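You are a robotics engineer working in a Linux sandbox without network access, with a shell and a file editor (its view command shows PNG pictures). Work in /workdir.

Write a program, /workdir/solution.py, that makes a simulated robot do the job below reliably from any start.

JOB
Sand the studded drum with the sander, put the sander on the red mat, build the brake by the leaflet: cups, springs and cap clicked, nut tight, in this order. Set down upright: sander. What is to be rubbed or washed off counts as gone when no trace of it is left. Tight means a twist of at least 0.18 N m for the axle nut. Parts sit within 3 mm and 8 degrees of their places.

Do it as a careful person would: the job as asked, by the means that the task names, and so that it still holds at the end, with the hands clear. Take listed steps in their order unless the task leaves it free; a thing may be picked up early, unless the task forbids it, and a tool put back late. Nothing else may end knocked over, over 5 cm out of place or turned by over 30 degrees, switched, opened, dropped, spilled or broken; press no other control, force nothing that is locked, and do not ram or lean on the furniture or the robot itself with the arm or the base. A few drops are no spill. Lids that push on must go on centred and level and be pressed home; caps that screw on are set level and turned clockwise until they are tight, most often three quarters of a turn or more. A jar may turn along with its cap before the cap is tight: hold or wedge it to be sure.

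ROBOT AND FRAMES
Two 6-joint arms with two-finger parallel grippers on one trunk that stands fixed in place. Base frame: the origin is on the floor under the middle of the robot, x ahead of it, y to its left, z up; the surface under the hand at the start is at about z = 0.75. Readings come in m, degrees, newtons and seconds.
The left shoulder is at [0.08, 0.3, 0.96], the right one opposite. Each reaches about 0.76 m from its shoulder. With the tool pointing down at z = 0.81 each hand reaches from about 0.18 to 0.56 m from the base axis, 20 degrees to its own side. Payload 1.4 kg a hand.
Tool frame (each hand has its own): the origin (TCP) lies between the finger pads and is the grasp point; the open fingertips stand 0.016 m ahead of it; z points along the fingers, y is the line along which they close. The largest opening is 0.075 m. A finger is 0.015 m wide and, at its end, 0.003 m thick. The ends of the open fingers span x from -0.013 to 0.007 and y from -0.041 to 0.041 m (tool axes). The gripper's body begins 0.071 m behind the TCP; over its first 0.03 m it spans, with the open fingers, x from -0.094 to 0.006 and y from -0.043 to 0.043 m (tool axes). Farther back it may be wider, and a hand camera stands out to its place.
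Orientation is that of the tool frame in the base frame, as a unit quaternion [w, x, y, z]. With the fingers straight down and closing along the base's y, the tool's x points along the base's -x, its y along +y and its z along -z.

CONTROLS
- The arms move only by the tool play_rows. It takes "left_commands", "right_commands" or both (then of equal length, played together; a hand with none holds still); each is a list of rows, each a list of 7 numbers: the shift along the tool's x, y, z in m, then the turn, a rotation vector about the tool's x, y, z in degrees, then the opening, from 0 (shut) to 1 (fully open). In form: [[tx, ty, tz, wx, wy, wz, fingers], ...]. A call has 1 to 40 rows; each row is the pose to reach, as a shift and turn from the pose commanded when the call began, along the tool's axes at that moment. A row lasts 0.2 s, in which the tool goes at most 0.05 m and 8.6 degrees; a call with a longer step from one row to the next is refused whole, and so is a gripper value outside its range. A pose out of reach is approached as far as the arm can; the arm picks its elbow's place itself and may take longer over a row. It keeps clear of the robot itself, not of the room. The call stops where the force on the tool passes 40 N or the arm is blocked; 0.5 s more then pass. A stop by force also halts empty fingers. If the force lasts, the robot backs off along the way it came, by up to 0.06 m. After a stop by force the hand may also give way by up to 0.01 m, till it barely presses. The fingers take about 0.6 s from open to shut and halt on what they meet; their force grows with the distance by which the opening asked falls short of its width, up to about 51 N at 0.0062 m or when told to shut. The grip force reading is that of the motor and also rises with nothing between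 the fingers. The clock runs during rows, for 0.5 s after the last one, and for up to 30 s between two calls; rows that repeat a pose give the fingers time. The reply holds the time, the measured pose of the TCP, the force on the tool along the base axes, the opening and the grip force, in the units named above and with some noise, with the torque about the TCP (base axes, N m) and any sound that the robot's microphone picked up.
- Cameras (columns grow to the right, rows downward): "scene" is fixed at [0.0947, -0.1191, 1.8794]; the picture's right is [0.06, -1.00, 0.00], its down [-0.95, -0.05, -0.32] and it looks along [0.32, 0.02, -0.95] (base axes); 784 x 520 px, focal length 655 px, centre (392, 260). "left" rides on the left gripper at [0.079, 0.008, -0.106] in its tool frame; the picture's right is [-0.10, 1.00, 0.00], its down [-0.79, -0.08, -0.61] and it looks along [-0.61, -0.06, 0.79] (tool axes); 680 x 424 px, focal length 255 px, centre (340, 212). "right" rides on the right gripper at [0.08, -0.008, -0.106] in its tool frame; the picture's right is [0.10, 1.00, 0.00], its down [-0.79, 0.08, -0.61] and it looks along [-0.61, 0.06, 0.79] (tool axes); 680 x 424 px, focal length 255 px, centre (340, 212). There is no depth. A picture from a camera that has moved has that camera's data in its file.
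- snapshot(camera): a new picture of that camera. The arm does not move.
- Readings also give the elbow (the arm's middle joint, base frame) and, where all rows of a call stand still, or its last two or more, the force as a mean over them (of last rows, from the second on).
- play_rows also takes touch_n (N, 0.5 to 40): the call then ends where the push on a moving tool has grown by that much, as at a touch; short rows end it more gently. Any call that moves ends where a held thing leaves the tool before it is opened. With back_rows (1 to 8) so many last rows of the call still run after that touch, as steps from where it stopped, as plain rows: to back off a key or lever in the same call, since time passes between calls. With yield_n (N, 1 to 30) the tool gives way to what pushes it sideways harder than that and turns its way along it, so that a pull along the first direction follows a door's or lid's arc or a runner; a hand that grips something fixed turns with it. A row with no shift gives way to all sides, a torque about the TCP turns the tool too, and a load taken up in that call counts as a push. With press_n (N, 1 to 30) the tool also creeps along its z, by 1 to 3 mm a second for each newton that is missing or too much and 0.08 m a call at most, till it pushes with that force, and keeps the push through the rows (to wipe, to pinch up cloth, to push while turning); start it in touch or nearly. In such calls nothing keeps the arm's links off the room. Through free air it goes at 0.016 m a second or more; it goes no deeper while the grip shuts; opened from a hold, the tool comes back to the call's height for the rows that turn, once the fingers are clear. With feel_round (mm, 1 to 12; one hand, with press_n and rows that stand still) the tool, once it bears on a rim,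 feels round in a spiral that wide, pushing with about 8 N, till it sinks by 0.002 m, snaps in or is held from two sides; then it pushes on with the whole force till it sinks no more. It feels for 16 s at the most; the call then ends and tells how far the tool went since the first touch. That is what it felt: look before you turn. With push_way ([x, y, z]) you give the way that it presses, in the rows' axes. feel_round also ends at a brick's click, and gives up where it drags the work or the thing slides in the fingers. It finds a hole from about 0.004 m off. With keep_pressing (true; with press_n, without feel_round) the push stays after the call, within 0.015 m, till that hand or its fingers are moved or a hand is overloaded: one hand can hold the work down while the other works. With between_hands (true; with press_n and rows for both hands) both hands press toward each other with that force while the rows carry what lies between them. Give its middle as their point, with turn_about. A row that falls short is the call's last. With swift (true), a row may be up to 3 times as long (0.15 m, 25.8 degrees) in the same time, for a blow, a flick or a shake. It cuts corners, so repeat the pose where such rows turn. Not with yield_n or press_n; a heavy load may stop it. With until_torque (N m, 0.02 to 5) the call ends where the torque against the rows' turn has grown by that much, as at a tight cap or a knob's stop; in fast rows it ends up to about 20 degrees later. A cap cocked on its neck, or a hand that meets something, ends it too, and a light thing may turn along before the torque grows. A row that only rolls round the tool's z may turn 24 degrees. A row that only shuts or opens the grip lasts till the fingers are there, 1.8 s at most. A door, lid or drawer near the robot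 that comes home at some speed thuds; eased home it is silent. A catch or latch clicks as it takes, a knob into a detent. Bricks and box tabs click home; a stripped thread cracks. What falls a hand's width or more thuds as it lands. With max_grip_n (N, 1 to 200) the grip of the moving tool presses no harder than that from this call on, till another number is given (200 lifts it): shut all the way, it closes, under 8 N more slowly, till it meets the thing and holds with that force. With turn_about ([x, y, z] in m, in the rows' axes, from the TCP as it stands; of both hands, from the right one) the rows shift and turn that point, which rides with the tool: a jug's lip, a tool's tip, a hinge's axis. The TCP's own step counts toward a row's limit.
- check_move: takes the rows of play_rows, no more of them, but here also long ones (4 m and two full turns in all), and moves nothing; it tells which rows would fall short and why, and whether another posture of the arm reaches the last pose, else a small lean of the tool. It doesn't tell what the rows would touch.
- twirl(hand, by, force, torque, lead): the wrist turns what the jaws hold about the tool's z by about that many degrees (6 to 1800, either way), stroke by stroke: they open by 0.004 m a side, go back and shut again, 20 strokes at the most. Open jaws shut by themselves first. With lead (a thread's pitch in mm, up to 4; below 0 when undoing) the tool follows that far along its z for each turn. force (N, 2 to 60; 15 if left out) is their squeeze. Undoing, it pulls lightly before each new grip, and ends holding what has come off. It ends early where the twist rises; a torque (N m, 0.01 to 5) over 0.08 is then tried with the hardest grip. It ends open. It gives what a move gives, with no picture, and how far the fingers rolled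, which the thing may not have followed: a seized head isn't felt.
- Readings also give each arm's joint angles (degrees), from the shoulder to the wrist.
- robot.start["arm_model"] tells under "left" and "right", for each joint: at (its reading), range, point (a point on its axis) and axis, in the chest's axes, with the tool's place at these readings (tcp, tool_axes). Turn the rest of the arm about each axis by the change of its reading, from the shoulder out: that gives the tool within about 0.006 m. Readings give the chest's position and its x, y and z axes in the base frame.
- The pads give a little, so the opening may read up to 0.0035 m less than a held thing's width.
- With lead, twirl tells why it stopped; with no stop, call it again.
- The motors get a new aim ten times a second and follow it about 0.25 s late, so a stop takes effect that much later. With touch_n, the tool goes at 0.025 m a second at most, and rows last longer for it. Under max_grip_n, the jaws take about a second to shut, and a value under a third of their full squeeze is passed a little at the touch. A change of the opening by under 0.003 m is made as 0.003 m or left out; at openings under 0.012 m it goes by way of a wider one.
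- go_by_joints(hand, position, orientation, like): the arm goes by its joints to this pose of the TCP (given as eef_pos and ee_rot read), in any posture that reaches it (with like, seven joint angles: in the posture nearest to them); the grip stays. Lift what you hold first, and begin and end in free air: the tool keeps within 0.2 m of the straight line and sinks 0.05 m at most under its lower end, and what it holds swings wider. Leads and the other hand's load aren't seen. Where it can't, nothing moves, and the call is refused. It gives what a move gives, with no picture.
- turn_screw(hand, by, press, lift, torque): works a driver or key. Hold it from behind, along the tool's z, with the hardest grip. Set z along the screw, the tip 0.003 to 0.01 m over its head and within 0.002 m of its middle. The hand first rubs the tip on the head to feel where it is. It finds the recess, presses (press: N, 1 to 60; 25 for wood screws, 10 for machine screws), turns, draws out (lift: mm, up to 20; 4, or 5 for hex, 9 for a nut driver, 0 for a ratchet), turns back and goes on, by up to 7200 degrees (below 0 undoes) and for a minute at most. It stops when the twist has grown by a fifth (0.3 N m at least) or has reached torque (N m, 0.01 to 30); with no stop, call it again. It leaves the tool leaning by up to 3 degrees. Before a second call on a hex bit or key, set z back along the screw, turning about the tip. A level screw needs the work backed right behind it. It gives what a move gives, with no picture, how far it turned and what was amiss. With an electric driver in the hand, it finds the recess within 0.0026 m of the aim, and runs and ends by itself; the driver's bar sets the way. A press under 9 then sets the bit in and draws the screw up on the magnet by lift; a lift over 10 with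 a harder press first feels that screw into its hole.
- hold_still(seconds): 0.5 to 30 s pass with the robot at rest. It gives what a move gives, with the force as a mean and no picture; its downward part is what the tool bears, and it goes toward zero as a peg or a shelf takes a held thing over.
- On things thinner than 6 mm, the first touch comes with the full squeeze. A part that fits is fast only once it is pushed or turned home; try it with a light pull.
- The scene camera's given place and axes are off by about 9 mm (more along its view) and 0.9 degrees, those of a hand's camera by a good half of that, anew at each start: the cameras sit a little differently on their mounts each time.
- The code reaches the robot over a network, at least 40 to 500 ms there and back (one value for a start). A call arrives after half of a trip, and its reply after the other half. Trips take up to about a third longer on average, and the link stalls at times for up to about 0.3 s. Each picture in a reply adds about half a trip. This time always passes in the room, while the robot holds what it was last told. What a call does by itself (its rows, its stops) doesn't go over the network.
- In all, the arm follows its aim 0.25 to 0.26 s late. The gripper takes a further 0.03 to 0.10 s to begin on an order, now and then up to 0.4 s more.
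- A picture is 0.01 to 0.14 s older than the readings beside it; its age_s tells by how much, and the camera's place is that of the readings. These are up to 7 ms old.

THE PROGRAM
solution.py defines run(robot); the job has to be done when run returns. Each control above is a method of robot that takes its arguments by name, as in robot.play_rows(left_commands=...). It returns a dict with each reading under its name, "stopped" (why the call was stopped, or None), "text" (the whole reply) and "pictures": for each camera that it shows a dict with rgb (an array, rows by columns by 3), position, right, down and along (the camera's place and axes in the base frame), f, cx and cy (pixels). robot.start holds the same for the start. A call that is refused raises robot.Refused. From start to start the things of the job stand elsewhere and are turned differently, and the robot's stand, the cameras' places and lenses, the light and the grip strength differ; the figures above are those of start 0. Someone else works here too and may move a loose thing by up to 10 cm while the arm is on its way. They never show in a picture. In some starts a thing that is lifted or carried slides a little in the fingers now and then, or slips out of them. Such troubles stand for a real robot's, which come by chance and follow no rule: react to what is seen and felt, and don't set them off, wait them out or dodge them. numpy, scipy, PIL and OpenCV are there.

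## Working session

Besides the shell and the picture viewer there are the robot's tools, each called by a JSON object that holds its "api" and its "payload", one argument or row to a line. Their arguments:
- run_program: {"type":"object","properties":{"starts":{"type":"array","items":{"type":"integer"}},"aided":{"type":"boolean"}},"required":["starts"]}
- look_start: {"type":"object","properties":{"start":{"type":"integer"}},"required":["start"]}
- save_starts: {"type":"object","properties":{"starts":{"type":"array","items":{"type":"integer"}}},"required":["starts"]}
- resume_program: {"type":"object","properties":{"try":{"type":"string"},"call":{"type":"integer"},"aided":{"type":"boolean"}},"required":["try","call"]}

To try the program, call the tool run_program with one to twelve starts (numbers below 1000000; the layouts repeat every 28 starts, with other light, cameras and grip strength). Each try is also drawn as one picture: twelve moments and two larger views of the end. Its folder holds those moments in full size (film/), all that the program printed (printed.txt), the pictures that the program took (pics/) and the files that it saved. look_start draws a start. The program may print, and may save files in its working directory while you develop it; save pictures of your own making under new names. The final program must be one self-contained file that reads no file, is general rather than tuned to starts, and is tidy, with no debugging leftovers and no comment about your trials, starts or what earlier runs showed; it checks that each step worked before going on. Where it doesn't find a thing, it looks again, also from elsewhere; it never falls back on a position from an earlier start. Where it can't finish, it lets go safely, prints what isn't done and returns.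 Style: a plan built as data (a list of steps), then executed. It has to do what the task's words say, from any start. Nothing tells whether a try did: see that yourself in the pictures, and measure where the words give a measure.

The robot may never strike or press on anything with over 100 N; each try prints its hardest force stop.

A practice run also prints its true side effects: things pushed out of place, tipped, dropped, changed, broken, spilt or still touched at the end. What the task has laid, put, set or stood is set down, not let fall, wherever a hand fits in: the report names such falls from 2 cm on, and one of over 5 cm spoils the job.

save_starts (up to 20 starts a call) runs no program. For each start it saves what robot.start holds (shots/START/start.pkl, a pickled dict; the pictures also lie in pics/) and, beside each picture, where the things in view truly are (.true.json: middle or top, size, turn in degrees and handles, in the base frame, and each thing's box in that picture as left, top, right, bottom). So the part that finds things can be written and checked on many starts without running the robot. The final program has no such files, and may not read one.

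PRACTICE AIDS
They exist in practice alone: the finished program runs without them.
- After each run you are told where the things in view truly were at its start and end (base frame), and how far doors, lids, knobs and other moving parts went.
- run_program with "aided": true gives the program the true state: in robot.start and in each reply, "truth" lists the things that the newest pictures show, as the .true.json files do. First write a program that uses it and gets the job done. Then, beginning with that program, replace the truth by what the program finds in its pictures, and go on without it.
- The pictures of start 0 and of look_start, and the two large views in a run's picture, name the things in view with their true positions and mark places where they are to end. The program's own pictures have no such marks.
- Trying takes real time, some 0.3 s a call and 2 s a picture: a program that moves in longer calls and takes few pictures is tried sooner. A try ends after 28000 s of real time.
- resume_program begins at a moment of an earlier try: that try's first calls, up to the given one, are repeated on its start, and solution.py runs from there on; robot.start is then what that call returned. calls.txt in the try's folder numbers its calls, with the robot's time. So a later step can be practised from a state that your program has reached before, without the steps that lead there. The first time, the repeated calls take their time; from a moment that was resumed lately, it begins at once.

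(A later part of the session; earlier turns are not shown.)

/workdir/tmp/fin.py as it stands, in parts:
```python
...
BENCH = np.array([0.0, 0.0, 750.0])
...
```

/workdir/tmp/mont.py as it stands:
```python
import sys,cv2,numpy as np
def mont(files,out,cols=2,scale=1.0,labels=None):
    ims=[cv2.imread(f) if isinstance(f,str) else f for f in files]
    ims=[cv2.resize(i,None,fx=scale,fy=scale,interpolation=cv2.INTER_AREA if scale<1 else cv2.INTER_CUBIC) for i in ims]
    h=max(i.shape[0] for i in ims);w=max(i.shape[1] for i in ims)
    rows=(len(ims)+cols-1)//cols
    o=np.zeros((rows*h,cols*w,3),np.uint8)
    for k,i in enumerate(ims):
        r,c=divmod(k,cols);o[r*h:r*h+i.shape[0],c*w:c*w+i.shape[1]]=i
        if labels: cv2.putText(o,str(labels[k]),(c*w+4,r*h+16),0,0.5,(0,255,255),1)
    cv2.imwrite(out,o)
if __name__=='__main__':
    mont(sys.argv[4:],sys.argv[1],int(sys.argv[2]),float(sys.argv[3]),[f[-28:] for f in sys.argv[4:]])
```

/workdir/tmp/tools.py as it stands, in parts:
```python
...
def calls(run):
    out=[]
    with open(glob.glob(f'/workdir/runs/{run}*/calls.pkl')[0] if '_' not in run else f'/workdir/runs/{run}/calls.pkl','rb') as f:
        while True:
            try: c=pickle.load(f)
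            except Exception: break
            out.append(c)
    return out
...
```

{"api": "run_program", "payload": {
  "starts": [30,32,33,35,38,40,42,43],
  "aided": true
}}

```text
start 30: the program ran to its end; ended at 2439 s after 1515 calls; force stops 0; side effects: none; picture: runs/067_start30/film.png
truly, at the start (base frame, m): sander middle [0.227, -0.125, 0.768], turned -100.0 degrees; studded drum middle [0.456, -0.133, 0.798], turned -69.0 degrees; wheel cylinder middle [0.223, 0.292, 0.763], turned -157.0 degrees; relined shoe middle [0.345, 0.468, 0.764], turned 118.0 degrees; wheel bearing middle [0.207, 0.11, 0.756], turned -92.0 degrees; relined shoe middle [0.334, 0.321, 0.764], turned -86.0 degrees; wheel bearing middle [0.27, 0.219, 0.756], turned 85.0 degrees; spacer tube middle [0.297, -0.008, 0.772], turned 30.0 degrees; axle washer middle [0.265, 0.085, 0.763], turned -90.0 degrees; hold-down cup middle [0.225, 0.497, 0.756], turned 74.0 degrees; hold-down cup middle [0.237, 0.41, 0.756], turned -74.0 degrees; return spring middle [0.47, 0.283, 0.754], turned 177.0 degrees; return spring middle [0.423, 0.251, 0.754], turned -15.0 degrees; axle nut middle [0.202, -0.002, 0.756], turned 58.0 degrees; dust cap middle [0.552, 0.442, 0.765], turned 35.0 degrees; cork-lined disc middle [0.355, -0.45, 0.819], turned 0.0 degrees
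truly, at the end (base frame, m): studded drum middle [0.312, -0.111, 0.818], turned -74.0 degrees; wheel cylinder middle [0.501, 0.12, 0.809], turned -90.0 degrees; relined shoe middle [0.444, 0.159, 0.809], turned 90.0 degrees; wheel bearing middle [0.273, 0.444, 0.756], turned -19.0 degrees; relined shoe middle [0.444, 0.081, 0.809], turned -90.0 degrees; wheel bearing middle [0.445, 0.12, 0.827], turned 40.0 degrees; spacer tube middle [0.445, 0.12, 0.855], turned 56.0 degrees; axle washer middle [0.265, 0.085, 0.763], turned -90.0 degrees; hold-down cup middle [0.445, 0.176, 0.817], turned -103.0 degrees; hold-down cup middle [0.445, 0.064, 0.817], turned -164.0 degrees; return spring middle [0.408, 0.12, 0.812], turned 90.0 degrees; return spring middle [0.482, 0.12, 0.812], turned -90.0 degrees; axle nut middle [0.202, -0.002, 0.756], turned 58.0 degrees; dust cap middle [0.552, 0.442, 0.765], turned 35.0 degrees; cork-lined disc middle [0.355, -0.57, 0.819], turned 0.0 degrees; steel disc middle [0.355, -0.6, 0.818], turned 90.0 degrees
click the far spring in: the spring sat askew
click the far spring in: the left arm is too short
click the far spring in: the left arm refused a move: row 15 steps farther than a row can; nothing moved
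click the far spring in: the spring sat askew
slide the inner bearing down the spindle: the bearing does not go in
lower the drum over the shoes: the drum is not where it should be
lower the drum over the shoes: the drum is not where it should be
lower the drum over the shoes: the drum is not where it should be
lower the drum over the shoes: the drum is not where it should be
lower the drum over the shoes: the drum is not where it should be
lower the drum over the shoes: the drum is not where it should be
lower the drum over the shoes: the drum is not where it should be
lower the drum over the shoes: the drum is not where it should be
lower the drum over the shoes: the drum is not where it should be
lower the drum over the shoes: the drum is nowhere to be seen

start 32: the program ran to its end; ended at 1869 s after 1254 calls; force stops 0; side effects: none; picture: runs/067_start32/film.png
truly, at the start (base frame, m): sander middle [0.358, -0.043, 0.768], turned -68.0 degrees; studded drum middle [0.544, -0.273, 0.798], turned 36.0 degrees; red mat top [0.41, -0.22, 0.755], turned -90.0 degrees; wheel cylinder middle [0.39, 0.324, 0.763], turned 3.0 degrees; relined shoe middle [0.528, 0.503, 0.764], turned 96.0 degrees; wheel bearing middle [0.36, 0.486, 0.756], turned 12.0 degrees; relined shoe middle [0.498, 0.281, 0.764], turned 2.0 degrees; wheel bearing middle [0.36, 0.151, 0.756], turned 179.0 degrees; spacer tube middle [0.589, -0.022, 0.772], turned -118.0 degrees; axle washer middle [0.415, 0.085, 0.763], turned -90.0 degrees; hold-down cup middle [0.454, 0.414, 0.756], turned -64.0 degrees; hold-down cup middle [0.363, 0.398, 0.756], turned 105.0 degrees; return spring middle [0.651, 0.357, 0.754], turned -7.0 degrees; return spring middle [0.68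, 0.239, 0.754], turned 98.0 degrees; axle nut middle [0.419, 0.01, 0.756], turned -68.0 degrees; dust cap middle [0.769, 0.375, 0.765], turned 109.0 degrees
truly, at the end (base frame, m): sander middle [0.408, -0.221, 0.773], turned -75.0 degrees; studded drum middle [0.595, 0.12, 0.841], turned 39.0 degrees; red mat top [0.41, -0.22, 0.755], turned -90.0 degrees; dust cap middle [0.595, 0.12, 0.898], turned 89.0 degrees; cork-lined disc middle [0.505, -0.57, 0.819], turned 0.0 degrees; cork-lined disc middle [0.505, -0.54, 0.819], turned 0.0 degrees; steel disc middle [0.505, -0.6, 0.818], turned 90.0 degrees; cork-lined disc middle [0.505, -0.51, 0.819], turned 0.0 degrees; steel disc middle [0.505, -0.63, 0.818], turned 90.0 degrees; cork-lined disc middle [0.505, -0.48, 0.819], turned 0.0 degrees; steel disc middle [0.505, -0.66, 0.818], turned 90.0 degrees; cork-lined disc middle [0.505, -0.45, 0.819], turned 0.0 degrees; steel disc middle [0.505, -0.69, 0.818], turned -90.0 degrees
lay the right shoe on its pins: the right shoe is not where it should be
click the far spring in: the spring was out of reach and has been drawn nearer

start 33: the program ran to its end; ended at 2027 s after 1210 calls; force stops 1, the hardest at 40 N; side effects: none; picture: runs/067_start33/film.png
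truly, at the start (base frame, m): sander middle [0.331, -0.212, 0.768], turned -19.0 degrees; studded drum middle [0.573, -0.327, 0.798], turned -104.0 degrees; red mat top [0.36, -0.32, 0.755], turned -90.0 degrees; wheel cylinder middle [0.497, 0.185, 0.763], turned 38.0 degrees; relined shoe middle [0.434, 0.408, 0.764], turned 83.0 degrees; wheel bearing middle [0.406, 0.076, 0.756], turned 166.0 degrees; relined shoe middle [0.468, 0.292, 0.764], turned -115.0 degrees; wheel bearing middle [0.404, 0.175, 0.756], turned -71.0 degrees; spacer tube middle [0.308, 0.246, 0.772], turned 95.0 degrees; axle washer middle [0.365, -0.015, 0.763], turned -90.0 degrees; hold-down cup middle [0.297, 0.437, 0.756], turned -68.0 degrees; hold-down cup middle [0.368, 0.334, 0.756], turned -149.0 degrees; return spring middle [0.585, 0.22, 0.762], turned -90.0 degrees; return spring middle [0.648, 0.183, 0.754], turned 56.0 degrees; axle nut middle [0.391, -0.14, 0.756], turned -106.0 degrees; dust cap middle [0.711, 0.34, 0.765], turned 123.0 degrees
truly, at the end (base frame, m): sander middle [0.355, -0.32, 0.773], turned -90.0 degrees; studded drum middle [0.545, 0.02, 0.841], turned -141.0 degrees; red mat top [0.36, -0.32, 0.755], turned -90.0 degrees; dust cap middle [0.545, 0.02, 0.898], turned 94.0 degrees; cork-lined disc middle [0.455, -0.58, 0.819], turned 0.0 degrees; cork-lined disc middle [0.455, -0.61, 0.819], turned 0.0 degrees; cork-lined disc middle [0.455, -0.55, 0.819], turned 0.0 degrees; cork-lined disc middle [0.455, -0.64, 0.819], turned 0.0 degrees; cork-lined disc middle [0.455, -0.67, 0.819], turned 0.0 degrees; steel disc middle [0.455, -0.7, 0.818], turned 90.0 degrees; steel disc middle [0.455, -0.73, 0.818], turned 90.0 degrees; steel disc middle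 [0.455, -0.76, 0.818], turned 90.0 degrees; steel disc middle [0.455, -0.79, 0.818], turned -90.0 degrees

start 35: the program ran to its end; ended at 1581 s after 871 calls; force stops 0; side effects: none; picture: runs/067_start35/film.png
truly, at the start (base frame, m): sander middle [0.37, -0.052, 0.768], turned -5.0 degrees; studded drum middle [0.547, -0.283, 0.798], turned -92.0 degrees; red mat top [0.36, -0.27, 0.755], turned -90.0 degrees; wheel cylinder middle [0.516, 0.245, 0.763], turned 56.0 degrees; relined shoe middle [0.45, 0.443, 0.764], turned 104.0 degrees; wheel bearing middle [0.601, 0.178, 0.756], turned 94.0 degrees; relined shoe middle [0.415, 0.173, 0.764], turned 165.0 degrees; wheel bearing middle [0.323, 0.175, 0.756], turned 84.0 degrees; spacer tube middle [0.652, -0.104, 0.772], turned 76.0 degrees; axle washer middle [0.365, 0.035, 0.763], turned -90.0 degrees; hold-down cup middle [0.354, 0.423, 0.756], turned -5.0 degrees; hold-down cup middle [0.321, 0.264, 0.756], turned 78.0 degrees; return spring middle [0.585, 0.27, 0.762], turned -90.0 degrees; return spring middle [0.645, 0.27, 0.762], turned -90.0 degrees; axle nut middle [0.525, -0.121, 0.756], turned 42.0 degrees; dust cap middle [0.713, 0.447, 0.765], turned 67.0 degrees
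truly, at the end (base frame, m): sander middle [0.359, -0.271, 0.773], turned -30.0 degrees; studded drum middle [0.557, -0.295, 0.798], turned -97.0 degrees; red mat top [0.36, -0.27, 0.755], turned -90.0 degrees; wheel cylinder middle [0.601, 0.07, 0.81], turned 90.0 degrees; relined shoe middle [0.545, 0.109, 0.809], turned 90.0 degrees; wheel bearing middle [0.378, 0.244, 0.756], turned 66.0 degrees; relined shoe middle [0.545, 0.032, 0.809], turned -89.0 degrees; wheel bearing middle [0.545, 0.07, 0.827], turned 69.0 degrees; spacer tube middle [0.545, 0.07, 0.855], turned 107.0 degrees; axle washer middle [0.365, 0.035, 0.763], turned -90.0 degrees; hold-down cup middle [0.545, 0.126, 0.817], turned -126.0 degrees; hold-down cup middle [0.545, 0.014, 0.817], turned 96.0 degrees; return spring middle [0.582, 0.07, 0.812], turned -90.0 degrees; return spring middle [0.508, 0.07, 0.812], turned 90.0 degrees; axle nut middle [0.525, -0.121, 0.756], turned 42.0 degrees; dust cap middle [0.713, 0.447, 0.765], turned 67.0 degrees
click the far spring in: the spring does not go home
click the far spring in: the spring does not go home
click the far spring in: the spring does not go home
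slide the inner bearing down the spindle: the bearing is not where it should be
slide the inner bearing down the spindle: the bearing does not go in
slide the spacer down the spindle: the spacer sat askew
slide the spacer down the spindle: the spacer is not where it should be
slide the spacer down the spindle: the spacer is out of reach
slide the spacer down the spindle: the spacer is nowhere to be seen

start 38: the program ran to its end; ended at 2380 s after 1413 calls; force stops 1, the hardest at 52 N; side effects: none; picture: runs/067_start38/film.png
truly, at the start (base frame, m): sander middle [0.375, -0.229, 0.768], turned -90.0 degrees; studded drum middle [0.531, -0.201, 0.798], turned 92.0 degrees; red mat top [0.31, -0.27, 0.755], turned -90.0 degrees; wheel cylinder middle [0.637, 0.17, 0.763], turned -38.0 degrees; relined shoe middle [0.46, 0.442, 0.764], turned 104.0 degrees; wheel bearing middle [0.288, 0.468, 0.756], turned -126.0 degrees; relined shoe middle [0.332, 0.164, 0.764], turned 49.0 degrees; wheel bearing middle [0.287, -0.043, 0.756], turned 63.0 degrees; spacer tube middle [0.368, 0.263, 0.772], turned -107.0 degrees; axle washer middle [0.315, 0.035, 0.763], turned -90.0 degrees; hold-down cup middle [0.379, 0.309, 0.756], turned 110.0 degrees; hold-down cup middle [0.296, 0.309, 0.756], turned -95.0 degrees; return spring middle [0.484, 0.254, 0.754], turned 122.0 degrees; return spring middle [0.601, 0.361, 0.754], turned 169.0 degrees; axle nut middle [0.38, -0.063, 0.756], turned 116.0 degrees; dust cap middle [0.769, 0.292, 0.765], turned -95.0 degrees
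truly, at the end (base frame, m): sander middle [0.306, -0.272, 0.773], turned -15.0 degrees; studded drum middle [0.495, 0.07, 0.841], turned 43.0 degrees; red mat top [0.31, -0.27, 0.755], turned -90.0 degrees; wheel bearing middle [0.495, 0.07, 0.883], turned 157.0 degrees; axle washer middle [0.496, 0.07, 0.89], turned -100.0 degrees; axle nut middle [0.495, 0.07, 0.898], turned 82.0 degrees; dust cap middle [0.769, 0.292, 0.765], turned -95.0 degrees; cork-lined disc middle [0.405, -0.59, 0.819], turned 0.0 degrees; cork-lined disc middle [0.405, -0.56, 0.819], turned 0.0 degrees; cork-lined disc middle [0.405, -0.62, 0.819], turned 0.0 degrees; cork-lined disc middle [0.405, -0.53, 0.819], turned 0.0 degrees; steel disc middle [0.405, -0.65, 0.818], turned 90.0 degrees; cork-lined disc middle [0.405, -0.5, 0.819], turned 0.0 degrees; steel disc middle [0.405, -0.68, 0.818], turned 90.0 degrees; steel disc middle [0.405, -0.71, 0.818], turned 90.0 degrees; steel disc middle [0.405, -0.74, 0.818], turned -90.0 degrees
truly, parts that move: light switch rocker turns from -7 (shut) to 7 (open) degrees: 7 at the start, 7 to 7 on the way, 7 at the end
set the wheel cylinder in its pocket: the wheel cylinder is not where it should be
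set the wheel cylinder in its pocket: the wheel cylinder was out of reach and has been drawn nearer
set the wheel cylinder in its pocket: the wheel cylinder does not go in
click the cap on: the cap is out of reach
click the cap on: the cap is out of reach
click the cap on: the cap is out of reach
click the cap on: the cap is out of reach
click the cap on: the cap is out of reach
click the cap on: the cap is out of reach
click the cap on: the cap is out of reach
click the cap on: the cap is out of reach
click the cap on: the cap is out of reach
click the cap on: the cap is out of reach
click the cap on: the cap is out of reach
click the cap on: the cap is out of reach
click the cap on: the cap is out of reach
click the cap on: the cap is out of reach

start 40: the program ran to its end; ended at 2303 s after 1246 calls; force stops 0; side effects: none; picture: runs/067_start40/film.png
truly, at the start (base frame, m): sander middle [0.342, -0.161, 0.768], turned 21.0 degrees; studded drum middle [0.506, -0.179, 0.798], turned -5.0 degrees; red mat top [0.31, -0.27, 0.755], turned -90.0 degrees; wheel cylinder middle [0.662, 0.298, 0.763], turned -84.0 degrees; relined shoe middle [0.408, 0.42, 0.764], turned 93.0 degrees; wheel bearing middle [0.362, 0.114, 0.756], turned -60.0 degrees; relined shoe middle [0.346, 0.216, 0.764], turned -100.0 degrees; wheel bearing middle [0.462, 0.496, 0.756], turned 99.0 degrees; spacer tube middle [0.303, -0.087, 0.772], turned 164.0 degrees; axle washer middle [0.315, 0.035, 0.763], turned -90.0 degrees; hold-down cup middle [0.297, 0.428, 0.756], turned -84.0 degrees; hold-down cup middle [0.279, 0.368, 0.756], turned -89.0 degrees; return spring middle [0.495, 0.218, 0.754], turned -54.0 degrees; axle nut middle [0.371, -0.07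, 0.756], turned -109.0 degrees; dust cap middle [0.588, 0.382, 0.765], turned -96.0 degrees; cork-lined disc middle [0.405, -0.5, 0.819], turned 0.0 degrees
truly, at the end (base frame, m): sander middle [0.308, -0.27, 0.773], turned -150.0 degrees; studded drum middle [0.461, -0.177, 0.798], turned -31.0 degrees; red mat top [0.31, -0.27, 0.755], turned -90.0 degrees; wheel cylinder middle [0.551, 0.07, 0.809], turned -90.0 degrees; relined shoe middle [0.494, 0.109, 0.809], turned 90.0 degrees; wheel bearing middle [0.495, 0.07, 0.827], turned -74.0 degrees; relined shoe middle [0.494, 0.031, 0.809], turned -90.0 degrees; wheel bearing middle [0.463, 0.496, 0.756], turned 99.0 degrees; spacer tube middle [0.495, 0.07, 0.855], turned -167.0 degrees; axle washer middle [0.315, 0.035, 0.763], turned -90.0 degrees; hold-down cup middle [0.495, 0.126, 0.817], turned 139.0 degrees; return spring middle [0.458, 0.07, 0.812], turned 90.0 degrees; axle nut middle [0.371, -0.07, 0.756], turned -109.0 degrees; cork-lined disc middle [0.405, -0.5, 0.819], turned 0.0 degrees; cork-lined disc middle [0.405, -0.53, 0.819], turned 0.0 degrees; brake leaflet middle [0.771, -0.02, 0.883], turned -94.0 degrees
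lay the right shoe on its pins: the right shoe is not where it should be
slide the spacer down the spindle: the spacer sat askew
lower the drum over the shoes: the drum is not where it should be
lower the drum over the shoes: the drum is not where it should be
lower the drum over the shoes: the drum is not where it should be
lower the drum over the shoes: the drum is not where it should be
lower the drum over the shoes: the drum is not where it should be
lower the drum over the shoes: the drum is not where it should be
lower the drum over the shoes: the drum is not where it should be
lower the drum over the shoes: the drum is not where it should be
lower the drum over the shoes: the drum is not where it should be
lower the drum over the shoes: the drum is not where it should be
lower the drum over the shoes: the drum is not where it should be
lower the drum over the shoes: the drum is not where it should be
lower the drum over the shoes: the drum is not where it should be
lower the drum over the shoes: the drum is not where it should be

start 42: the program ran to its end; ended at 456 s after 151 calls; force stops 0; side effects: br emery is still touched; picture: runs/067_start42/film.png
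truly, at the start (base frame, m): sander middle [0.456, -0.097, 0.768], turned 5.0 degrees; studded drum middle [0.547, -0.264, 0.798], turned -1.0 degrees; red mat top [0.36, -0.22, 0.755], turned -90.0 degrees; wheel cylinder middle [0.692, 0.442, 0.763], turned 165.0 degrees; relined shoe middle [0.417, 0.466, 0.764], turned 89.0 degrees; wheel bearing middle [0.401, 0.151, 0.756], turned 45.0 degrees; relined shoe middle [0.495, 0.289, 0.764], turned 36.0 degrees; wheel bearing middle [0.371, 0.246, 0.756], turned -60.0 degrees; spacer tube middle [0.523, -0.016, 0.772], turned -170.0 degrees; axle washer middle [0.365, 0.085, 0.763], turned -90.0 degrees; hold-down cup middle [0.408, 0.542, 0.756], turned -49.0 degrees; hold-down cup middle [0.33, 0.371, 0.756], turned 122.0 degrees; return spring middle [0.585, 0.32, 0.762], turned -90.0 degrees; return spring middle [0.645, 0.32, 0.762], turned -90.0 degrees; axle nut middle [0.323, -0.061, 0.756], turned -129.0 degrees; dust cap middle [0.615, 0.424, 0.765], turned 179.0 degrees
truly, at the end (base frame, m): sander middle [0.254, -0.582, 0.948], turned -145.0 degrees; studded drum middle [0.577, -0.272, 0.798], turned -2.0 degrees; red mat top [0.36, -0.22, 0.755], turned -90.0 degrees; wheel cylinder middle [0.692, 0.442, 0.763], turned 165.0 degrees; relined shoe middle [0.417, 0.466, 0.764], turned 89.0 degrees; wheel bearing middle [0.401, 0.151, 0.756], turned 45.0 degrees; relined shoe middle [0.495, 0.289, 0.764], turned 36.0 degrees; wheel bearing middle [0.371, 0.246, 0.756], turned -60.0 degrees; spacer tube middle [0.523, -0.016, 0.772], turned -170.0 degrees; axle washer middle [0.365, 0.085, 0.763], turned -90.0 degrees; hold-down cup middle [0.408, 0.542, 0.756], turned -49.0 degrees; hold-down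 cup middle [0.33, 0.371, 0.756], turned 122.0 degrees; return spring middle [0.585, 0.32, 0.762], turned -90.0 degrees; return spring middle [0.645, 0.32, 0.762], turned -90.0 degrees; axle nut middle [0.323, -0.061, 0.756], turned -129.0 degrees; dust cap middle [0.615, 0.424, 0.765], turned 179.0 degrees
sand the drum: the drum is not where it should be
sand the drum: the drum is nowhere to be seen

start 43: the program ran to its end; ended at 1826 s after 1148 calls; force stops 0; side effects: none; picture: runs/067_start43/film.png
truly, at the start (base frame, m): sander middle [0.277, -0.119, 0.768], turned -70.0 degrees; studded drum middle [0.502, -0.172, 0.798], turned 12.0 degrees; red mat top [0.31, -0.22, 0.755], turned -90.0 degrees; wheel cylinder middle [0.489, 0.488, 0.763], turned -118.0 degrees; relined shoe middle [0.342, 0.446, 0.764], turned 65.0 degrees; wheel bearing middle [0.676, 0.434, 0.756], turned -89.0 degrees; relined shoe middle [0.426, 0.299, 0.764], turned -143.0 degrees; wheel bearing middle [0.285, 0.176, 0.756], turned -78.0 degrees; spacer tube middle [0.378, 0.02, 0.772], turned 63.0 degrees; axle washer middle [0.315, 0.085, 0.763], turned -90.0 degrees; hold-down cup middle [0.302, 0.541, 0.756], turned -95.0 degrees; hold-down cup middle [0.324, 0.296, 0.756], turned -42.0 degrees; return spring middle [0.535, 0.32, 0.762], turned -90.0 degrees; return spring middle [0.619, 0.241, 0.754], turned -106.0 degrees; axle nut middle [0.282, -0.046, 0.756], turned -136.0 degrees; dust cap middle [0.598, 0.453, 0.765], turned -74.0 degrees
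truly, at the end (base frame, m): sander middle [0.307, -0.219, 0.773], turned -135.0 degrees; studded drum middle [0.495, 0.12, 0.841], turned 36.0 degrees; red mat top [0.31, -0.22, 0.755], turned -90.0 degrees; dust cap middle [0.495, 0.12, 0.898], turned -105.0 degrees; cork-lined disc middle [0.405, -0.57, 0.819], turned 0.0 degrees; steel disc middle [0.405, -0.6, 0.818], turned 90.0 degrees; cork-lined disc middle [0.405, -0.54, 0.819], turned 0.0 degrees; steel disc middle [0.405, -0.63, 0.818], turned 90.0 degrees; cork-lined disc middle [0.405, -0.51, 0.819], turned 0.0 degrees; steel disc middle [0.405, -0.66, 0.818], turned 90.0 degrees; cork-lined disc middle [0.405, -0.48, 0.819], turned 0.0 degrees; steel disc middle [0.405, -0.69, 0.818], turned -90.0 degrees; cork-lined disc middle [0.405, -0.45, 0.819], turned 0.0 degrees
set the wheel cylinder in its pocket: the wheel cylinder is not where it should be
click the far spring in: the left arm is too short
```

```bash
cd /workdir; sed -n '1,/^class Lowering/p' src/n_drum.py; sed -n '/^def take_drum/,$p' src/n_drum.py
```

```text
# ---------------------------------------------------------------------------------------------
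# The drum is too heavy for one hand. It is slid to where both reach it and carried by two studs.
# ---------------------------------------------------------------------------------------------

STUD_GRASPS = np.array([rz(45) @ shift(STUD) @ rz(180 + skew) @ pinch(68.5, pitch, 12)
                        for skew in (0, -10, 10, -20, 20) for pitch in (42, 48, 54, 61, 66)])
STUD_COSTS = np.repeat([0, 0.05, 0.05, 0.2, 0.2], 5)
BOTH_GRASPS = spins(2)[:, None] @ STUD_GRASPS
CARRY_HEIGHT, DRUM_RADIUS, BORE_FOOT, STUD_GRIP = SPINDLE_TOP + 16, 94.0, 41.0, 76.0
MOVABLE = (NUT, BEARING, CAP)
PAYLOAD, TRIM_RANGE = 13.7, np.array([10, 10, 0, 4, 4, 0])


def carry_plan(cell, drum, places, costs):
    """The best of some places to lift the drum from, with each hand's grasp and the pose to seat it in."""
    rooms = [cell.room(hand, [drum]) for hand in cell.hands]
    seats = cell.plate.pose @ shift(z=DRUM_FOOT) @ spins(36)

    def strains(poses):
        high = poses.copy()
        high[:, 2, 3] = CARRY_HEIGHT
        return np.stack([strain(room.joints(np.stack([poses, high])[:, :, None] @ grasps)).max(0) + STUD_COSTS
                         for room, grasps in zip(rooms, BOTH_GRASPS)], 1)

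    picks, ends = strains(places), strains(seats)
    bounds, checked = costs + picks.min(2).sum(1), np.zeros(len(places), bool)
    while bounds.min() < np.inf:
        k = bounds.argmin()
        for room, grasps, own in zip(rooms, BOTH_GRASPS, picks[k]) if not checked[k] else ():
            tools = places[k] @ grasps
            gaps = np.minimum(room.free(tools, 20), room.free(backed(tools, 45), 20))
            own += np.where(gaps > 6, np.clip(1 - gaps / 20, 0, 1), np.inf)
        both = picks[k] + ends
        turned = np.abs(wrap(angle_of(*seats[:, :2, 0].T) - heading(places[k, :3, 0]))) / 200
        totals = both.min(2).sum(1) + turned
        if checked[k]:
            LOG("carry plan", bounds[k], apply(inv(cell.plate.pose), places[k, :3, 3]), heading(places[k, :3, 0]), both[totals.argmin()].argmin(1), totals.argmin() * 10)
            return places[k], BOTH_GRASPS[[0, 1], both[totals.argmin()].argmin(1)], seats[totals.argmin()]
        bounds[k], checked[k] = costs[k] + totals.min(), True
    return None


def path_gaps(drum, goals, points):
    """How near some points come to the drum on its straight way to each of some spots."""
    ways, points = goals - drum.pose[:2, 3], points - drum.pose[:2, 3]
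    shares = np.clip(ways @ points.T / np.maximum(np.square(ways).sum(1, keepdims=True), 1), 0, 1)
    return np.linalg.norm(points - shares[..., None] * ways[:, None], axis=2).min(1) - DRUM_RADIUS


def in_the_way(cell, drum, goals):
    return {thing: path_gaps(drum, goals, apply(thing.pose, thing.kind.points[::len(thing.kind.points) // 400 + 1])[:, :2])
            for thing in cell.things if thing is not drum and not thing.holder}


def lifting_place(cell, drum):
    """Where to slide the drum to; small things that lie in the way count against a spot."""
    spots = apply(cell.plate.pose, np.mgrid[-170:41:15, -260:-99:15, 0:1].reshape(3, -1).T)[:, :2]
    costs = np.linalg.norm(spots - drum.pose[:2, 3], axis=1) / 400
    for thing, gaps in in_the_way(cell, drum, spots).items():
        costs += np.where(gaps > min(10, gaps.max() - 2), np.clip(1 - gaps / 25, 0, 1) / 2, 1.5 if thing.kind in MOVABLE else np.inf)
    spots, costs = spots[costs < np.inf], costs[costs < np.inf]
    turns = np.arange(-45, 315, 10)
    places = np.array([shift(*spot) @ rz(heading(drum.pose[:3, 0]) + turns) for spot in spots]).reshape(-1, 4, 4)
    plan = carry_plan(cell, drum, places, np.add.outer(costs, np.abs(wrap(turns, 90)) / 90).ravel())
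    if plan is None:
        raise Failed("there is no place where both hands can lift the drum")
    return plan[0] @ rz(-90 * round(heading((inv(drum.pose) @ plan[0])[:3, 0]) / 90))


def slide_drum(cell, drum, goal):
    """Draws the drum along the bench by its hub."""
    pairs = [(hand, grasp) for hand in cell.hands for grasp in DRUM.grasps]
    holds = Holds({hand: cell.room(hand, [drum]) for hand in cell.hands}, pairs, np.stack([drum.pose, goal])[:, None] @ DRUM.turns,
                  DRUM.spare, [grasp.cost for _, grasp in pairs])
    for turned, pair in zip(*np.unravel_index(holds.costs.sum(0).argsort(None)[:80], holds.costs.shape[1:])):
        hand, grasp = pairs[pair]
        if holds.costs[:, turned, pair].sum() < np.inf and holds.rooms[hand].free(holds.places[:, turned] @ grasp.pose, 70).min() > 6:
            break
    else:
        raise Failed("no hand can slide the drum")
    goal = goal @ DRUM.turns[turned]
    grip(cell, drum, Leg(hand, grasp, drum.pose @ DRUM.turns[turned], goal, True))
    force, hand.bears = 6.0, GRIP_POINT
    for _ in range(40):
        before, rest = drum.pose, pose_step(inv(drum.pose) @ goal) * [1, 1, 0, 0, 0, 1]
        distance = np.linalg.norm(rest[:2])
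        LOG("slide", force, rest, hand.force, TT(drum))
        if distance < 6 and abs(rest[5]) < 5:
            break
        level = shift(*before[:2, 3]) @ rz(heading(before[:3, 0]))
        hand.push = force * level[:3, :3] @ rest[:3] / max(distance, 8)
        step = step_pose(np.r_[rest[:3] * min(1, 15 / distance), 0, 0, np.clip(rest[5], -10, 10)])
        if hand.jump(hand.lead([hand.joints_for(tool_for(hand, level @ step))])[0]):
            break
        moved = np.linalg.norm(pose_step(inv(before) @ drum.pose))
        force = min(force + np.clip((8 - moved) / 5, -1, 1), 13)
    hand.push = np.zeros(3)
    hand.jump(hand.joints.copy())
    let_go(hand, DRUM.spare)
    drum.put(shift(*drum.pose[:2, 3]) @ rz(heading(drum.pose[:3, 0])), RESTING)
    cell.back_off(hand, 50)
    if not cell.look(hand, [drum], 16):
        raise Lost(drum)


class Yoke:
    """Both hands as one holder of the drum."""

    def __init__(self, cell, drum):
        self.cell, self.drum, self.hands, self.trim = cell, drum, cell.hands, np.zeros(6)
        self.place, self.holds = drum.pose, [inv(drum.pose) @ hand.pose for hand in cell.hands]

    def frame(self, x):
        poses, motions = zip(*(hand.frame(x) for hand in self.hands))
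        points = [apply(pose, GRIP_POINT) for pose in poses]
        moves = [motion[:3].T + np.cross(np.radians(motion[3:].T), point) for motion, point in zip(motions, points)]
        middle, span = (points[0] + points[1]) / 2, points[0] - points[1]
        axis, up = unit(span), unit(np.cross(span, poses[1][:3, 1] - poses[0][:3, 1]))
        pose = shift(*middle)
        pose[:3, :3] = np.c_[axis, np.cross(up, axis), up]
        spin = (np.degrees(np.cross(span, moves[0] - moves[1])) / (span @ span)
                + np.outer(axis @ (motions[0][3:] + motions[1][3:]), axis) / 2)
        return pose, np.c_[(moves[0] + moves[1]) / 2 - np.cross(np.radians(spin), middle), spin].T

    def step(self, goal, calm=True):
        """The hands, in turn, take the aims that bring the drum to a pose; calm: it is left to come to rest."""
        middle = shift(*apply(goal, [0, 0, STUD_GRIP]))
        command, now = middle @ step_pose(self.trim) @ inv(middle) @ goal, self.drum.pose
        for hand, hold in zip(self.hands, self.holds):
            way, target = hand.joints_for(goal @ hold) - hand.joints_for(now @ hold), hand.joints_for(command @ hold)
            hand.ahead = np.clip(0.4 * hand.ahead + 2 * way, -FRICTION, FRICTION)
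            trouble = hand.jump(target + hand.ahead - hand.burden(target) / STIFFNESS)
            self.cell.other(hand).read(hand.reply)
            if trouble or hand.opening < STUD_WIDTH / 2:
                raise Lost(self.drum)
        if calm:
            reply = self.cell.robot.hold_still(seconds=0.5)
            for hand in self.hands:
                hand.read(reply)
        LOG("y", *[p.round(1) for p in [pose_step(inv(self.cell.plate.pose) @ x) for x in (goal, self.drum.pose)]], *[(round(float(h.weight), 1), h.force.round().astype(int).tolist(), int(h.joints[2])) for h in self.hands], TT(self.drum))

    def learn(self, goal, gain=0.5):
        """Corrects the hands' shares of the weight, and the trim, by how far the drum hangs from a pose."""
        middle, pose = shift(*apply(goal, [0, 0, STUD_GRIP])), self.drum.pose
        miss = pose_step(inv(middle) @ goal @ inv(pose) @ middle)
        self.trim = np.clip(self.trim + gain * miss * [1, 1, 0, 1, 1, 0], -TRIM_RANGE, TRIM_RANGE)
        for hand, hold in zip(self.hands, self.holds):
            low = apply(goal @ hold, GRIP_POINT)[2] - apply(pose @ hold, GRIP_POINT)[2]
            hand.weight = min(hand.weight + np.clip(0.08 * gain * low, -1.5, 1.5), PAYLOAD)

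    def go(self, goal, pace=25.0):
        start = self.drum.pose
        count = int(np.ceil(row_count(start, goal, pace)))
        for k in range(1, count + 1):
            pose = between(start, goal, k / count)
            self.step(pose, k == count)
            self.learn(pose, 0.25)

    def settle(self, goal, tolerance, tries):
        """Tolerances: sideways at the drum's bore, in height, and of its tilt. Tells whether they were met."""
        for attempt in range(tries + 1):
            miss = pose_step(inv(goal @ shift(z=BORE_FOOT)) @ self.drum.pose @ shift(z=BORE_FOOT))
            met = np.less([np.hypot(*miss[:2]), abs(miss[2]), np.hypot(*miss[3:5])], tolerance).all()
            if met or attempt == tries:
                return met
            self.learn(goal)
            self.step(goal)

    def look(self):
        self.drum.loosen([0.3, 0.3, 0.3, 0.3, 0.5, 0.3])
        for camera in *self.hands, self.cell.watcher:
            self.cell.look(camera, [self.drum])

    def bear(self, weights):
        """Takes up the drum's weight, or gives it over to what is under the drum."""
        pose = self.drum.pose
        for weight in weights:
            for hand in self.hands:
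                hand.weight, hand.push = weight, np.zeros(3)
            self.step(pose, False)


class Lowering(Insertion):
def take_drum(cell, drum, place, grasps):
    drum.base = drum.base @ inv(drum.pose) @ place
    for hand, grasp in zip(cell.hands, grasps):
        cell.travel(hand, backed(drum.pose @ grasp, 45), 40)
        if not cell.look(hand, [drum], 24):
            raise Lost(drum)
        hand.go(backed(drum.pose @ grasp, 30), 12, STUD_WIDTH + 10)
        cell.look(hand, [drum])
        beside = drum.pose @ shift(*4 * unit(apply(grasp, GRIP_POINT)[:2])) @ grasp   # clear of the hub
        hand.settle(backed(beside, 24), GRIP_POINT, (1.5, 3), 4)
        hand.go(beside, 6)
        if hand.settle(drum.pose @ grasp, GRIP_POINT, (1.5, 1.2)) > 4:
            raise Lost(drum)
        hand.play([hand.aim], 0)
        LOG("stud", pose_step(inv(drum.pose @ grasp) @ hand.pose), hand.opening)
        hand.stays, hand.bears = True, GRIP_POINT
        if not -5 < hand.opening - STUD_WIDTH < 3:
            raise Lost(drum)
    yoke = Yoke(cell, drum)
    cell.hands[0].read(cell.hands[1].reply)
    drum.put(inv(yoke.frame(cell.belief.mean)[0]) @ drum.pose, [1, 1, 1, 0.5, 1, 1], yoke)
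    yoke.look()
    return yoke


def leave_drum(cell, drum, pose, holder, sigma):
    """The hands let go of the studs and draw back."""
    hands = [hand for hand in cell.hands if hand.stays]
    for hand in hands:
        hand.weight, hand.push, hand.stays = 0.0, np.zeros(3), False
        hand.jump(hand.joints.copy())
    for hand in hands:
        hand.play([hand.aim], STUD_WIDTH + 10)
    drum.put(pose, sigma, holder)
    for hand in hands:
        cell.back_off(hand, 45)
```

```bash
cd /workdir; awk '/STEP 1 /{p=1} p' runs/067_start42/log.txt | grep -v "moved\|tint" | cut -c1-150 | tail -42; echo; awk '/STEP 12 /{p=1} p' runs/067_start40/log.txt | grep -v "moved\|slide" | cut -c1-170 | head -36
```

```text
[114]    T ('studde', [577, -272, 48], -2.0, 0)
[114] FAILED sand the drum the drum is not where it should be sand_drum:2808 rub:1999
[118] look r plate:0.72/237 f0.80 s2.2 
[118]    T
[120] look r plate:0.70/89 f0.79 s1.6 
[120]    T
[122] look s plate:0.70/812 f0.70 s0.3 
[122]    T
[122] again 0 drum False 1.19 [ 575.7 -285.4   48. ]
[124] look r plate:0.60/703 f0.78 s1.9 
[124]    T
[126] look s plate:0.69/812 f0.69 s0.3 
[126]    T
[126] again 1 drum False 0.82 [ 570.2 -284.9   48.1]
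[128] look l plate:0.00/0 f0.80 s0.4 
[128]    T
[130] look l plate:0.74/590 f0.81 s1.4 
[130]    T
[132] look l plate:0.74/53 f0.82 s2.5 
[132]    T
[134] look l plate:0.74/667 f0.80 s2.9 
[134]    T
[136] look l plate:0.74/462 f0.73 s1.1 
[136]    T
[138] look l plate:0.62/441 f0.80 s1.7 
[138]    T
[141] look r plate:0.71/132 f0.82 s1.8 
[141]    T
[143] look r plate:0.69/247 f0.73 s1.0 
[143]    T
[145] look r plate:0.74/117 f0.80 s1.5 
[145]    T
[147] look s plate:0.69/812 f0.69 s0.2 
[147]    T
[147] again 2 drum False 0.78 [ 577.1 -283.2   48. ]
[149] look r plate:0.65/284 f0.80 s1.3 
[149]    T
[151] look s plate:0.69/812 f0.69 s0.1 
[151]    T
[151] again 3 drum False 0.79 [ 572.9 -285.1   48. ]
[151] FAILED sand the drum the drum is nowhere to be seen find_again:2704
[151] END failed 1 the drum is nowhere to be seen

[556] STEP 12 lower the drum over the shoes t 1097.6 cpu 105.8
[556] carry plan 3.8 [ -35.  -245.    -0.4] 49.8 [21 15] 40
[559] look r drum:0.64/455 f0.83 s3.3 
[559]    T ('studde', [516, -175, 48], -6.0, 0)
[561] look r drum:0.62/416 f0.83 s3.3 
[561]    T ('studde', [516, -175, 48], -6.0, 0)
[565] took drum right off [ 0.6  0.6  0.3 -0.2 -0.2 -0.1] opening 53.6 [ 0.3  0.6 -0.3]
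[580] look r drum:0.68/436 f0.83 s5.7 
[580]    T ('studde', [470, -180, 48], -25.0, 0)
[580] carry plan 3.5 [ -35.  -245.    -0.3] 50.2 [21 16] 50
[582] look r drum:0.66/472 f0.81 s2.6 
[582]    T ('studde', [470, -180, 48], -25.0, 0)
[584] look r drum:0.63/460 f0.80 s4.5 
[584]    T ('studde', [470, -180, 48], -25.0, 0)
[588] took drum right off [ 0.3 -0.6 -1.3 -0.4  0.2  0.2] opening 54.0 [-3.   0.1  1.3]
[595] look r drum:0.66/469 f0.77 s2.5 
[595]    T ('studde', [461, -177, 48], -31.0, 0)
[595] carry plan 4.8 [ -35.6 -245.9   -0.1] 59.7 [21 16] 50
[598] look l drum:0.59/360 f0.80 s3.2 
[598]    T ('studde', [461, -177, 48], -31.0, 0)
[600] look l drum:0.51/311 f0.78 s4.0 
[600]    T ('studde', [461, -177, 48], -31.0, 0)
[605] stud [-1.1 -0.6  0.3 -0.2 -0.4 -0. ] 9.2
[607] look r drum:0.62/360 f0.53 s2.5 
[607]    T ('studde', [461, -177, 48], -31.0, 0)
[609] look r drum:0.60/313 f0.34 s2.9 
[609]    T ('studde', [461, -177, 48], -31.0, 0)
[618] stud [-1.7 -0.7  0.4  0.1 -0.5 -0.1] 9.2
[619] look l drum:0.53/183 f0.63 s3.5 
[619]    T ('studde', [461, -177, 48], -31.0, 0)
[620] look r drum:0.58/211 f0.70 s2.0 
[620]    T ('studde', [461, -177, 48], -31.0, 0)
[621] look s drum:0.78/125 f0.78 s2.5 
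[621]    T ('studde', [461, -177, 48], -31.0, 0)
[623] y [ -34.9 -247.4    0.     0.5   -0.4   59.2] [ -35.3 -247.    -0.3    0.8   -0.5   58.5] (5.0, [-3, 5, -3], 89) (5.0, [-3, 3, -3], 98) T[461, -177, 48]/-31/0
[631] FAILED lower the drum over the shoes the drum is not where it should be fit_drum:2920 bear:2225 step:2180
```

```bash
cd /workdir; cat > tmp/raw.py <<'EOF'
from tools import *
run,a,b=sys.argv[1],int(sys.argv[2]),int(sys.argv[3]); n=0
for name,kw,r in calls(run):
    if name in('view','overlay','start'): continue
    n+=1
    if a<=n<=b:
        if isinstance(r,str): print(n,name,'REFUSED',r[:200]); continue
        if name=='snapshot': print(n,name,kw['camera']); continue
        sides=[s for s in('left','right') if s+'_commands' in kw or kw.get('hand')==s]
        print(n,name[:6],*[f"{s[0]} {np.round(np.array(r[s+'_eef_pos'])*1000-BENCH).astype(int).tolist()} q{np.round(r[s+'_joint angles']).astype(int).tolist()} o{r[s+'_opening']*1000:.0f} F{np.round(r[s+'_ft_force']).astype(int).tolist()}" for s in sides],np.round(kw['like'],0).tolist() if 'like' in kw else '',(r.get('stopped') or '')[:100])
EOF
python tmp/raw.py 067_start40 621 636; cat src/g_hand.py | sed -n '/^class Hand/,$p'
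```

```text
621 snapshot scene
622 go_by_ l [440, -149, 107] q[49, 43, 0, 90, -6, 85, -5] o9 F[-2, 4, -4] [49.0, 41.0, 0.0, 87.0, -10.0, 85.0, -5.0] 
623 go_by_ r [466, -221, 80] q[-2, 35, 0, 98, 42, 43, -81] o9 F[-3, 3, -3] [-2.0, 35.0, 0.0, 97.0, 42.0, 39.0, -82.0] 
624 go_by_joints REFUSED it found no way there; nothing moved
625 play_r l [439, -149, 105] q[49, 43, 0, 90, -6, 85, -5] o9 F[2, -2, -2]  stopped in row 2 (left hand): the arm was blocked; the commanded pose is now the measured one
626 go_by_ l [439, -148, 105] q[49, 43, 0, 90, -6, 85, -5] o9 F[1, -2, -1] [49.0, 43.0, 0.0, 90.0, -6.0, 85.0, -5.0] 
627 go_by_ r [466, -222, 80] q[-2, 35, 0, 98, 42, 43, -81] o9 F[1, 0, 0] [-2.0, 35.0, 0.0, 98.0, 41.0, 43.0, -81.0] 
628 play_r l [439, -148, 105] q[49, 43, 0, 90, -6, 85, -5] o19 F[0, 1, -1]  
629 play_r r [467, -222, 80] q[-2, 35, 0, 98, 41, 43, -81] o19 F[0, 0, 0]  
630 play_r l [440, -148, 148] q[49, 39, 0, 85, 2, 85, -5] o19 F[0, 1, -1]  
631 play_r r [465, -222, 123] q[-2, 31, 0, 94, 49, 44, -81] o19 F[0, 0, -2]  
632 play_r l [442, -150, 151] q[49, 39, 0, 85, 2, 85, -5] o19 F[0, 0, -1]  
633 play_r l [444, -149, 190] q[48, 37, 0, 79, 11, 85, -5] o19 F[2, -3, 0]  
634 play_r r [466, -223, 123] q[-2, 31, 0, 94, 50, 44, -81] o19 F[1, 0, -1]  
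635 play_r r [464, -223, 161] q[-2, 28, 0, 90, 57, 44, -81] o19 F[-1, 0, -2]  
636 play_r l [270, 594, 232] q[-54, -1, 0, 108, 39, 91, 0] o19 F[1, 1, 0]  
class Hand(Gripper):
    stays = False   # where it is, while the other one moves

    def __init__(self, robot, belief, side):
        super().__init__(belief, side, robot.start)
        self.robot, self.aim, self.jaws, self.synced = robot, self.joints.copy(), FULL_OPENING, False
        self.ahead, self.bias = np.zeros(6), np.zeros(6)
        self.held, self.grasp, self.parked, self.clicks = None, None, False, 0

    def joints_for(self, pose):
        """The readings at which the tool is truly at a pose."""
        joints = inverse(self.side, inv(self.foot(self.belief.mean)) @ pose)
        if np.isnan(joints).any():
            raise Failed(f"the {self.side} arm is too short")
        errors = self.belief.mean[self.belief.blocks[self.side, "errors"]]
        return joints - self.error(self.belief.mean) - (self.error_terms(joints, self.slack) - self.terms) @ errors

    def play(self, aims, jaws=None, **options):
        """Sends joint aims as rows, and tells why the robot stopped, if it did."""
        self.jaws = self.jaws if jaws is None else float(np.clip(jaws, 0, FULL_OPENING))
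        rows, stride = [], 3.0 if options.get("swift") else 1.05
        for last, aim in zip([self.aim, *aims], aims):
            count = int(row_count(forward(self.side, last), forward(self.side, aim), ROW_SHIFT) / stride) + 1
            rows += list(np.linspace(last, aim, count + 1)[1:])
        for first in range(0, len(rows), ROWS_PER_CALL):
            batch = np.clip(rows[first:first + ROWS_PER_CALL], JOINT_RANGE[0] - 4, JOINT_RANGE[1] + 3)
            origin = inv(forward(self.side, self.aim))
            commands = [[*pose_step(origin @ forward(self.side, aim)) / [1e3, 1e3, 1e3, 1, 1, 1], self.jaws / FULL_OPENING]
                        for aim in batch]
            reply = self.call(self.robot.play_rows, **{f"{self.side}_commands": np.array(commands).tolist()}, **options)
            way = list(itertools.accumulate(batch, lambda q, aim: np.clip(q, aim - FRICTION, aim + FRICTION),
                                            initial=self.joints))
            self.read(reply, way if not reply["stopped"] and np.abs(batch - self.aim).max() > 4 else ())
            self.aim = batch[-1]
            trouble = reply["stopped"] or next((reply[key] for key in reply if "out of reach" in key), None)
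            if trouble:
                self.aim, self.synced = self.joints.copy(), False
            self.check_hold()
            if trouble:
                return trouble
        return None

    def call(self, control, **arguments):
        try:
            self.reply = control(**arguments)
        except self.robot.Refused as refusal:
            raise Failed(f"the {self.side} arm refused a move: {refusal}") from None
        self.clicks += "snap" in str(self.reply.get("heard"))
        return self.reply

    def check_hold(self):
        if self.held and (self.opening < max(self.grasp.width - 7, self.grasp.width / 3) or "left the tool" in str(self.reply["stopped"])):
            thing, self.held = self.held, None
            raise Lost(thing)

    def jump(self, aim):
        """Gives the robot a joint aim outright, and tells why it stopped, if it did."""
        pose = forward(self.side, aim)
        quaternion = np.roll(Rotation.from_matrix(pose[:3, :3]).as_quat(), 1)
        try:
            self.read(self.call(self.robot.go_by_joints, hand=self.side, position=((pose[:3, 3] + BENCH) / 1000).tolist(),
                                orientation=quaternion.tolist(), like=np.insert(aim, 2, 0).tolist()))
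        except Failed:
            return self.play([aim])
        self.synced = not self.reply["stopped"]
        self.aim = aim if self.synced else self.joints.copy()
        self.check_hold()
        return self.reply["stopped"]

    def relax(self):
        """Stops pushing, and stays where it is."""
        self.push = np.zeros(3)
        self.follow([self.joints])

    def sync(self):
        """In free air: the robot's own aim is unknown after a stop."""
        if not self.synced:
            self.jump(self.aim)

    @property
    def friction(self):
        """The shoulder sticks the more, the more it bears."""
        return FRICTION + 0.06 * (weight_torques(self.side, self.joints)[1] - 8.5) * np.eye(6)[1]

    def lead(self, way):
        """Aims that draw the joints along a way: each runs ahead by its friction and by its burden."""
        aims, friction = [], self.friction
        for last, joints in zip([self.joints, *way], way):
            self.ahead = np.clip(self.ahead + 6 * (joints - last), -friction, friction)
            aims.append(joints + self.ahead + self.bias - self.burden(joints) / STIFFNESS)
        return aims

    def follow(self, way, jaws=None, **options):
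        return self.play(self.lead(way), jaws, **options)

    def line(self, goal, pace=ROW_SHIFT, start=None):
        """The joint readings along a straight line to a pose."""
        start = self.pose if start is None else start
        count = max(1, int(np.ceil(row_count(start, goal, pace))))
        return [self.joints_for(between(start, goal, k / count)) for k in range(1, count + 1)]

    def go(self, goal, pace=ROW_SHIFT, jaws=None, **options):
        return self.follow(self.line(goal, pace), jaws, **options)

    def settle(self, goal, point=(0, 0, 0), tolerance=(1.0, 1.0), tries=6):
        """Brings a point of the tool to where a pose has it, within tolerances sideways and in height."""
        for attempt in range(tries + 1):
            miss = apply(goal, point) - apply(self.pose, point)
            off = np.hypot(*miss[:2]) / tolerance[0], abs(miss[2]) / tolerance[1]
            if max(off) < 1 or attempt == tries:
                return max(off)
            self.play([self.nudge(self.joints_for(goal))])

    def nudge(self, target):
        """The aim that works the joints, which have stuck short of a target, on towards it."""
        error, friction = target - self.joints, self.friction
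        self.ahead = np.clip(np.where(error * self.ahead < 0, 0.4 * self.ahead, self.ahead) + 3 * error, -friction, friction)
        self.bias += np.where(np.abs(self.ahead) == friction, 0.3 * error.clip(-1, 1), 0)
        return target + self.ahead + self.bias - self.burden(target) / STIFFNESS

    @property
    def points(self):
        """Points all over the hand and the forearm."""
        elbow, wrist, swing = (link[:3, 3] for link in link_poses(self.side, self.joints)[2:5])
        centres = np.r_[apply(self.pose, HAND_BALLS[:, :3]), np.linspace(elbow, wrist, 8), [swing]]
        radii = np.r_[HAND_BALLS[:, 3], [ARM_RADIUS] * 9]
        skin = centres[:, None] + radii[:, None, None] * ALL_ROUND
        return np.r_[skin.reshape(-1, 3), apply(self.pose, finger_points(self.opening))]

    def snapshot(self):
        return Picture(self.robot.snapshot(camera=self.side)["pictures"][self.side])


def tool_pose(position, yaw, pitch, roll=0.0):
    """The fingers point down, then are raised by pitch towards the heading yaw."""
    return shift(*position) @ rz(yaw) @ ry(180 - pitch) @ rz(roll)
```

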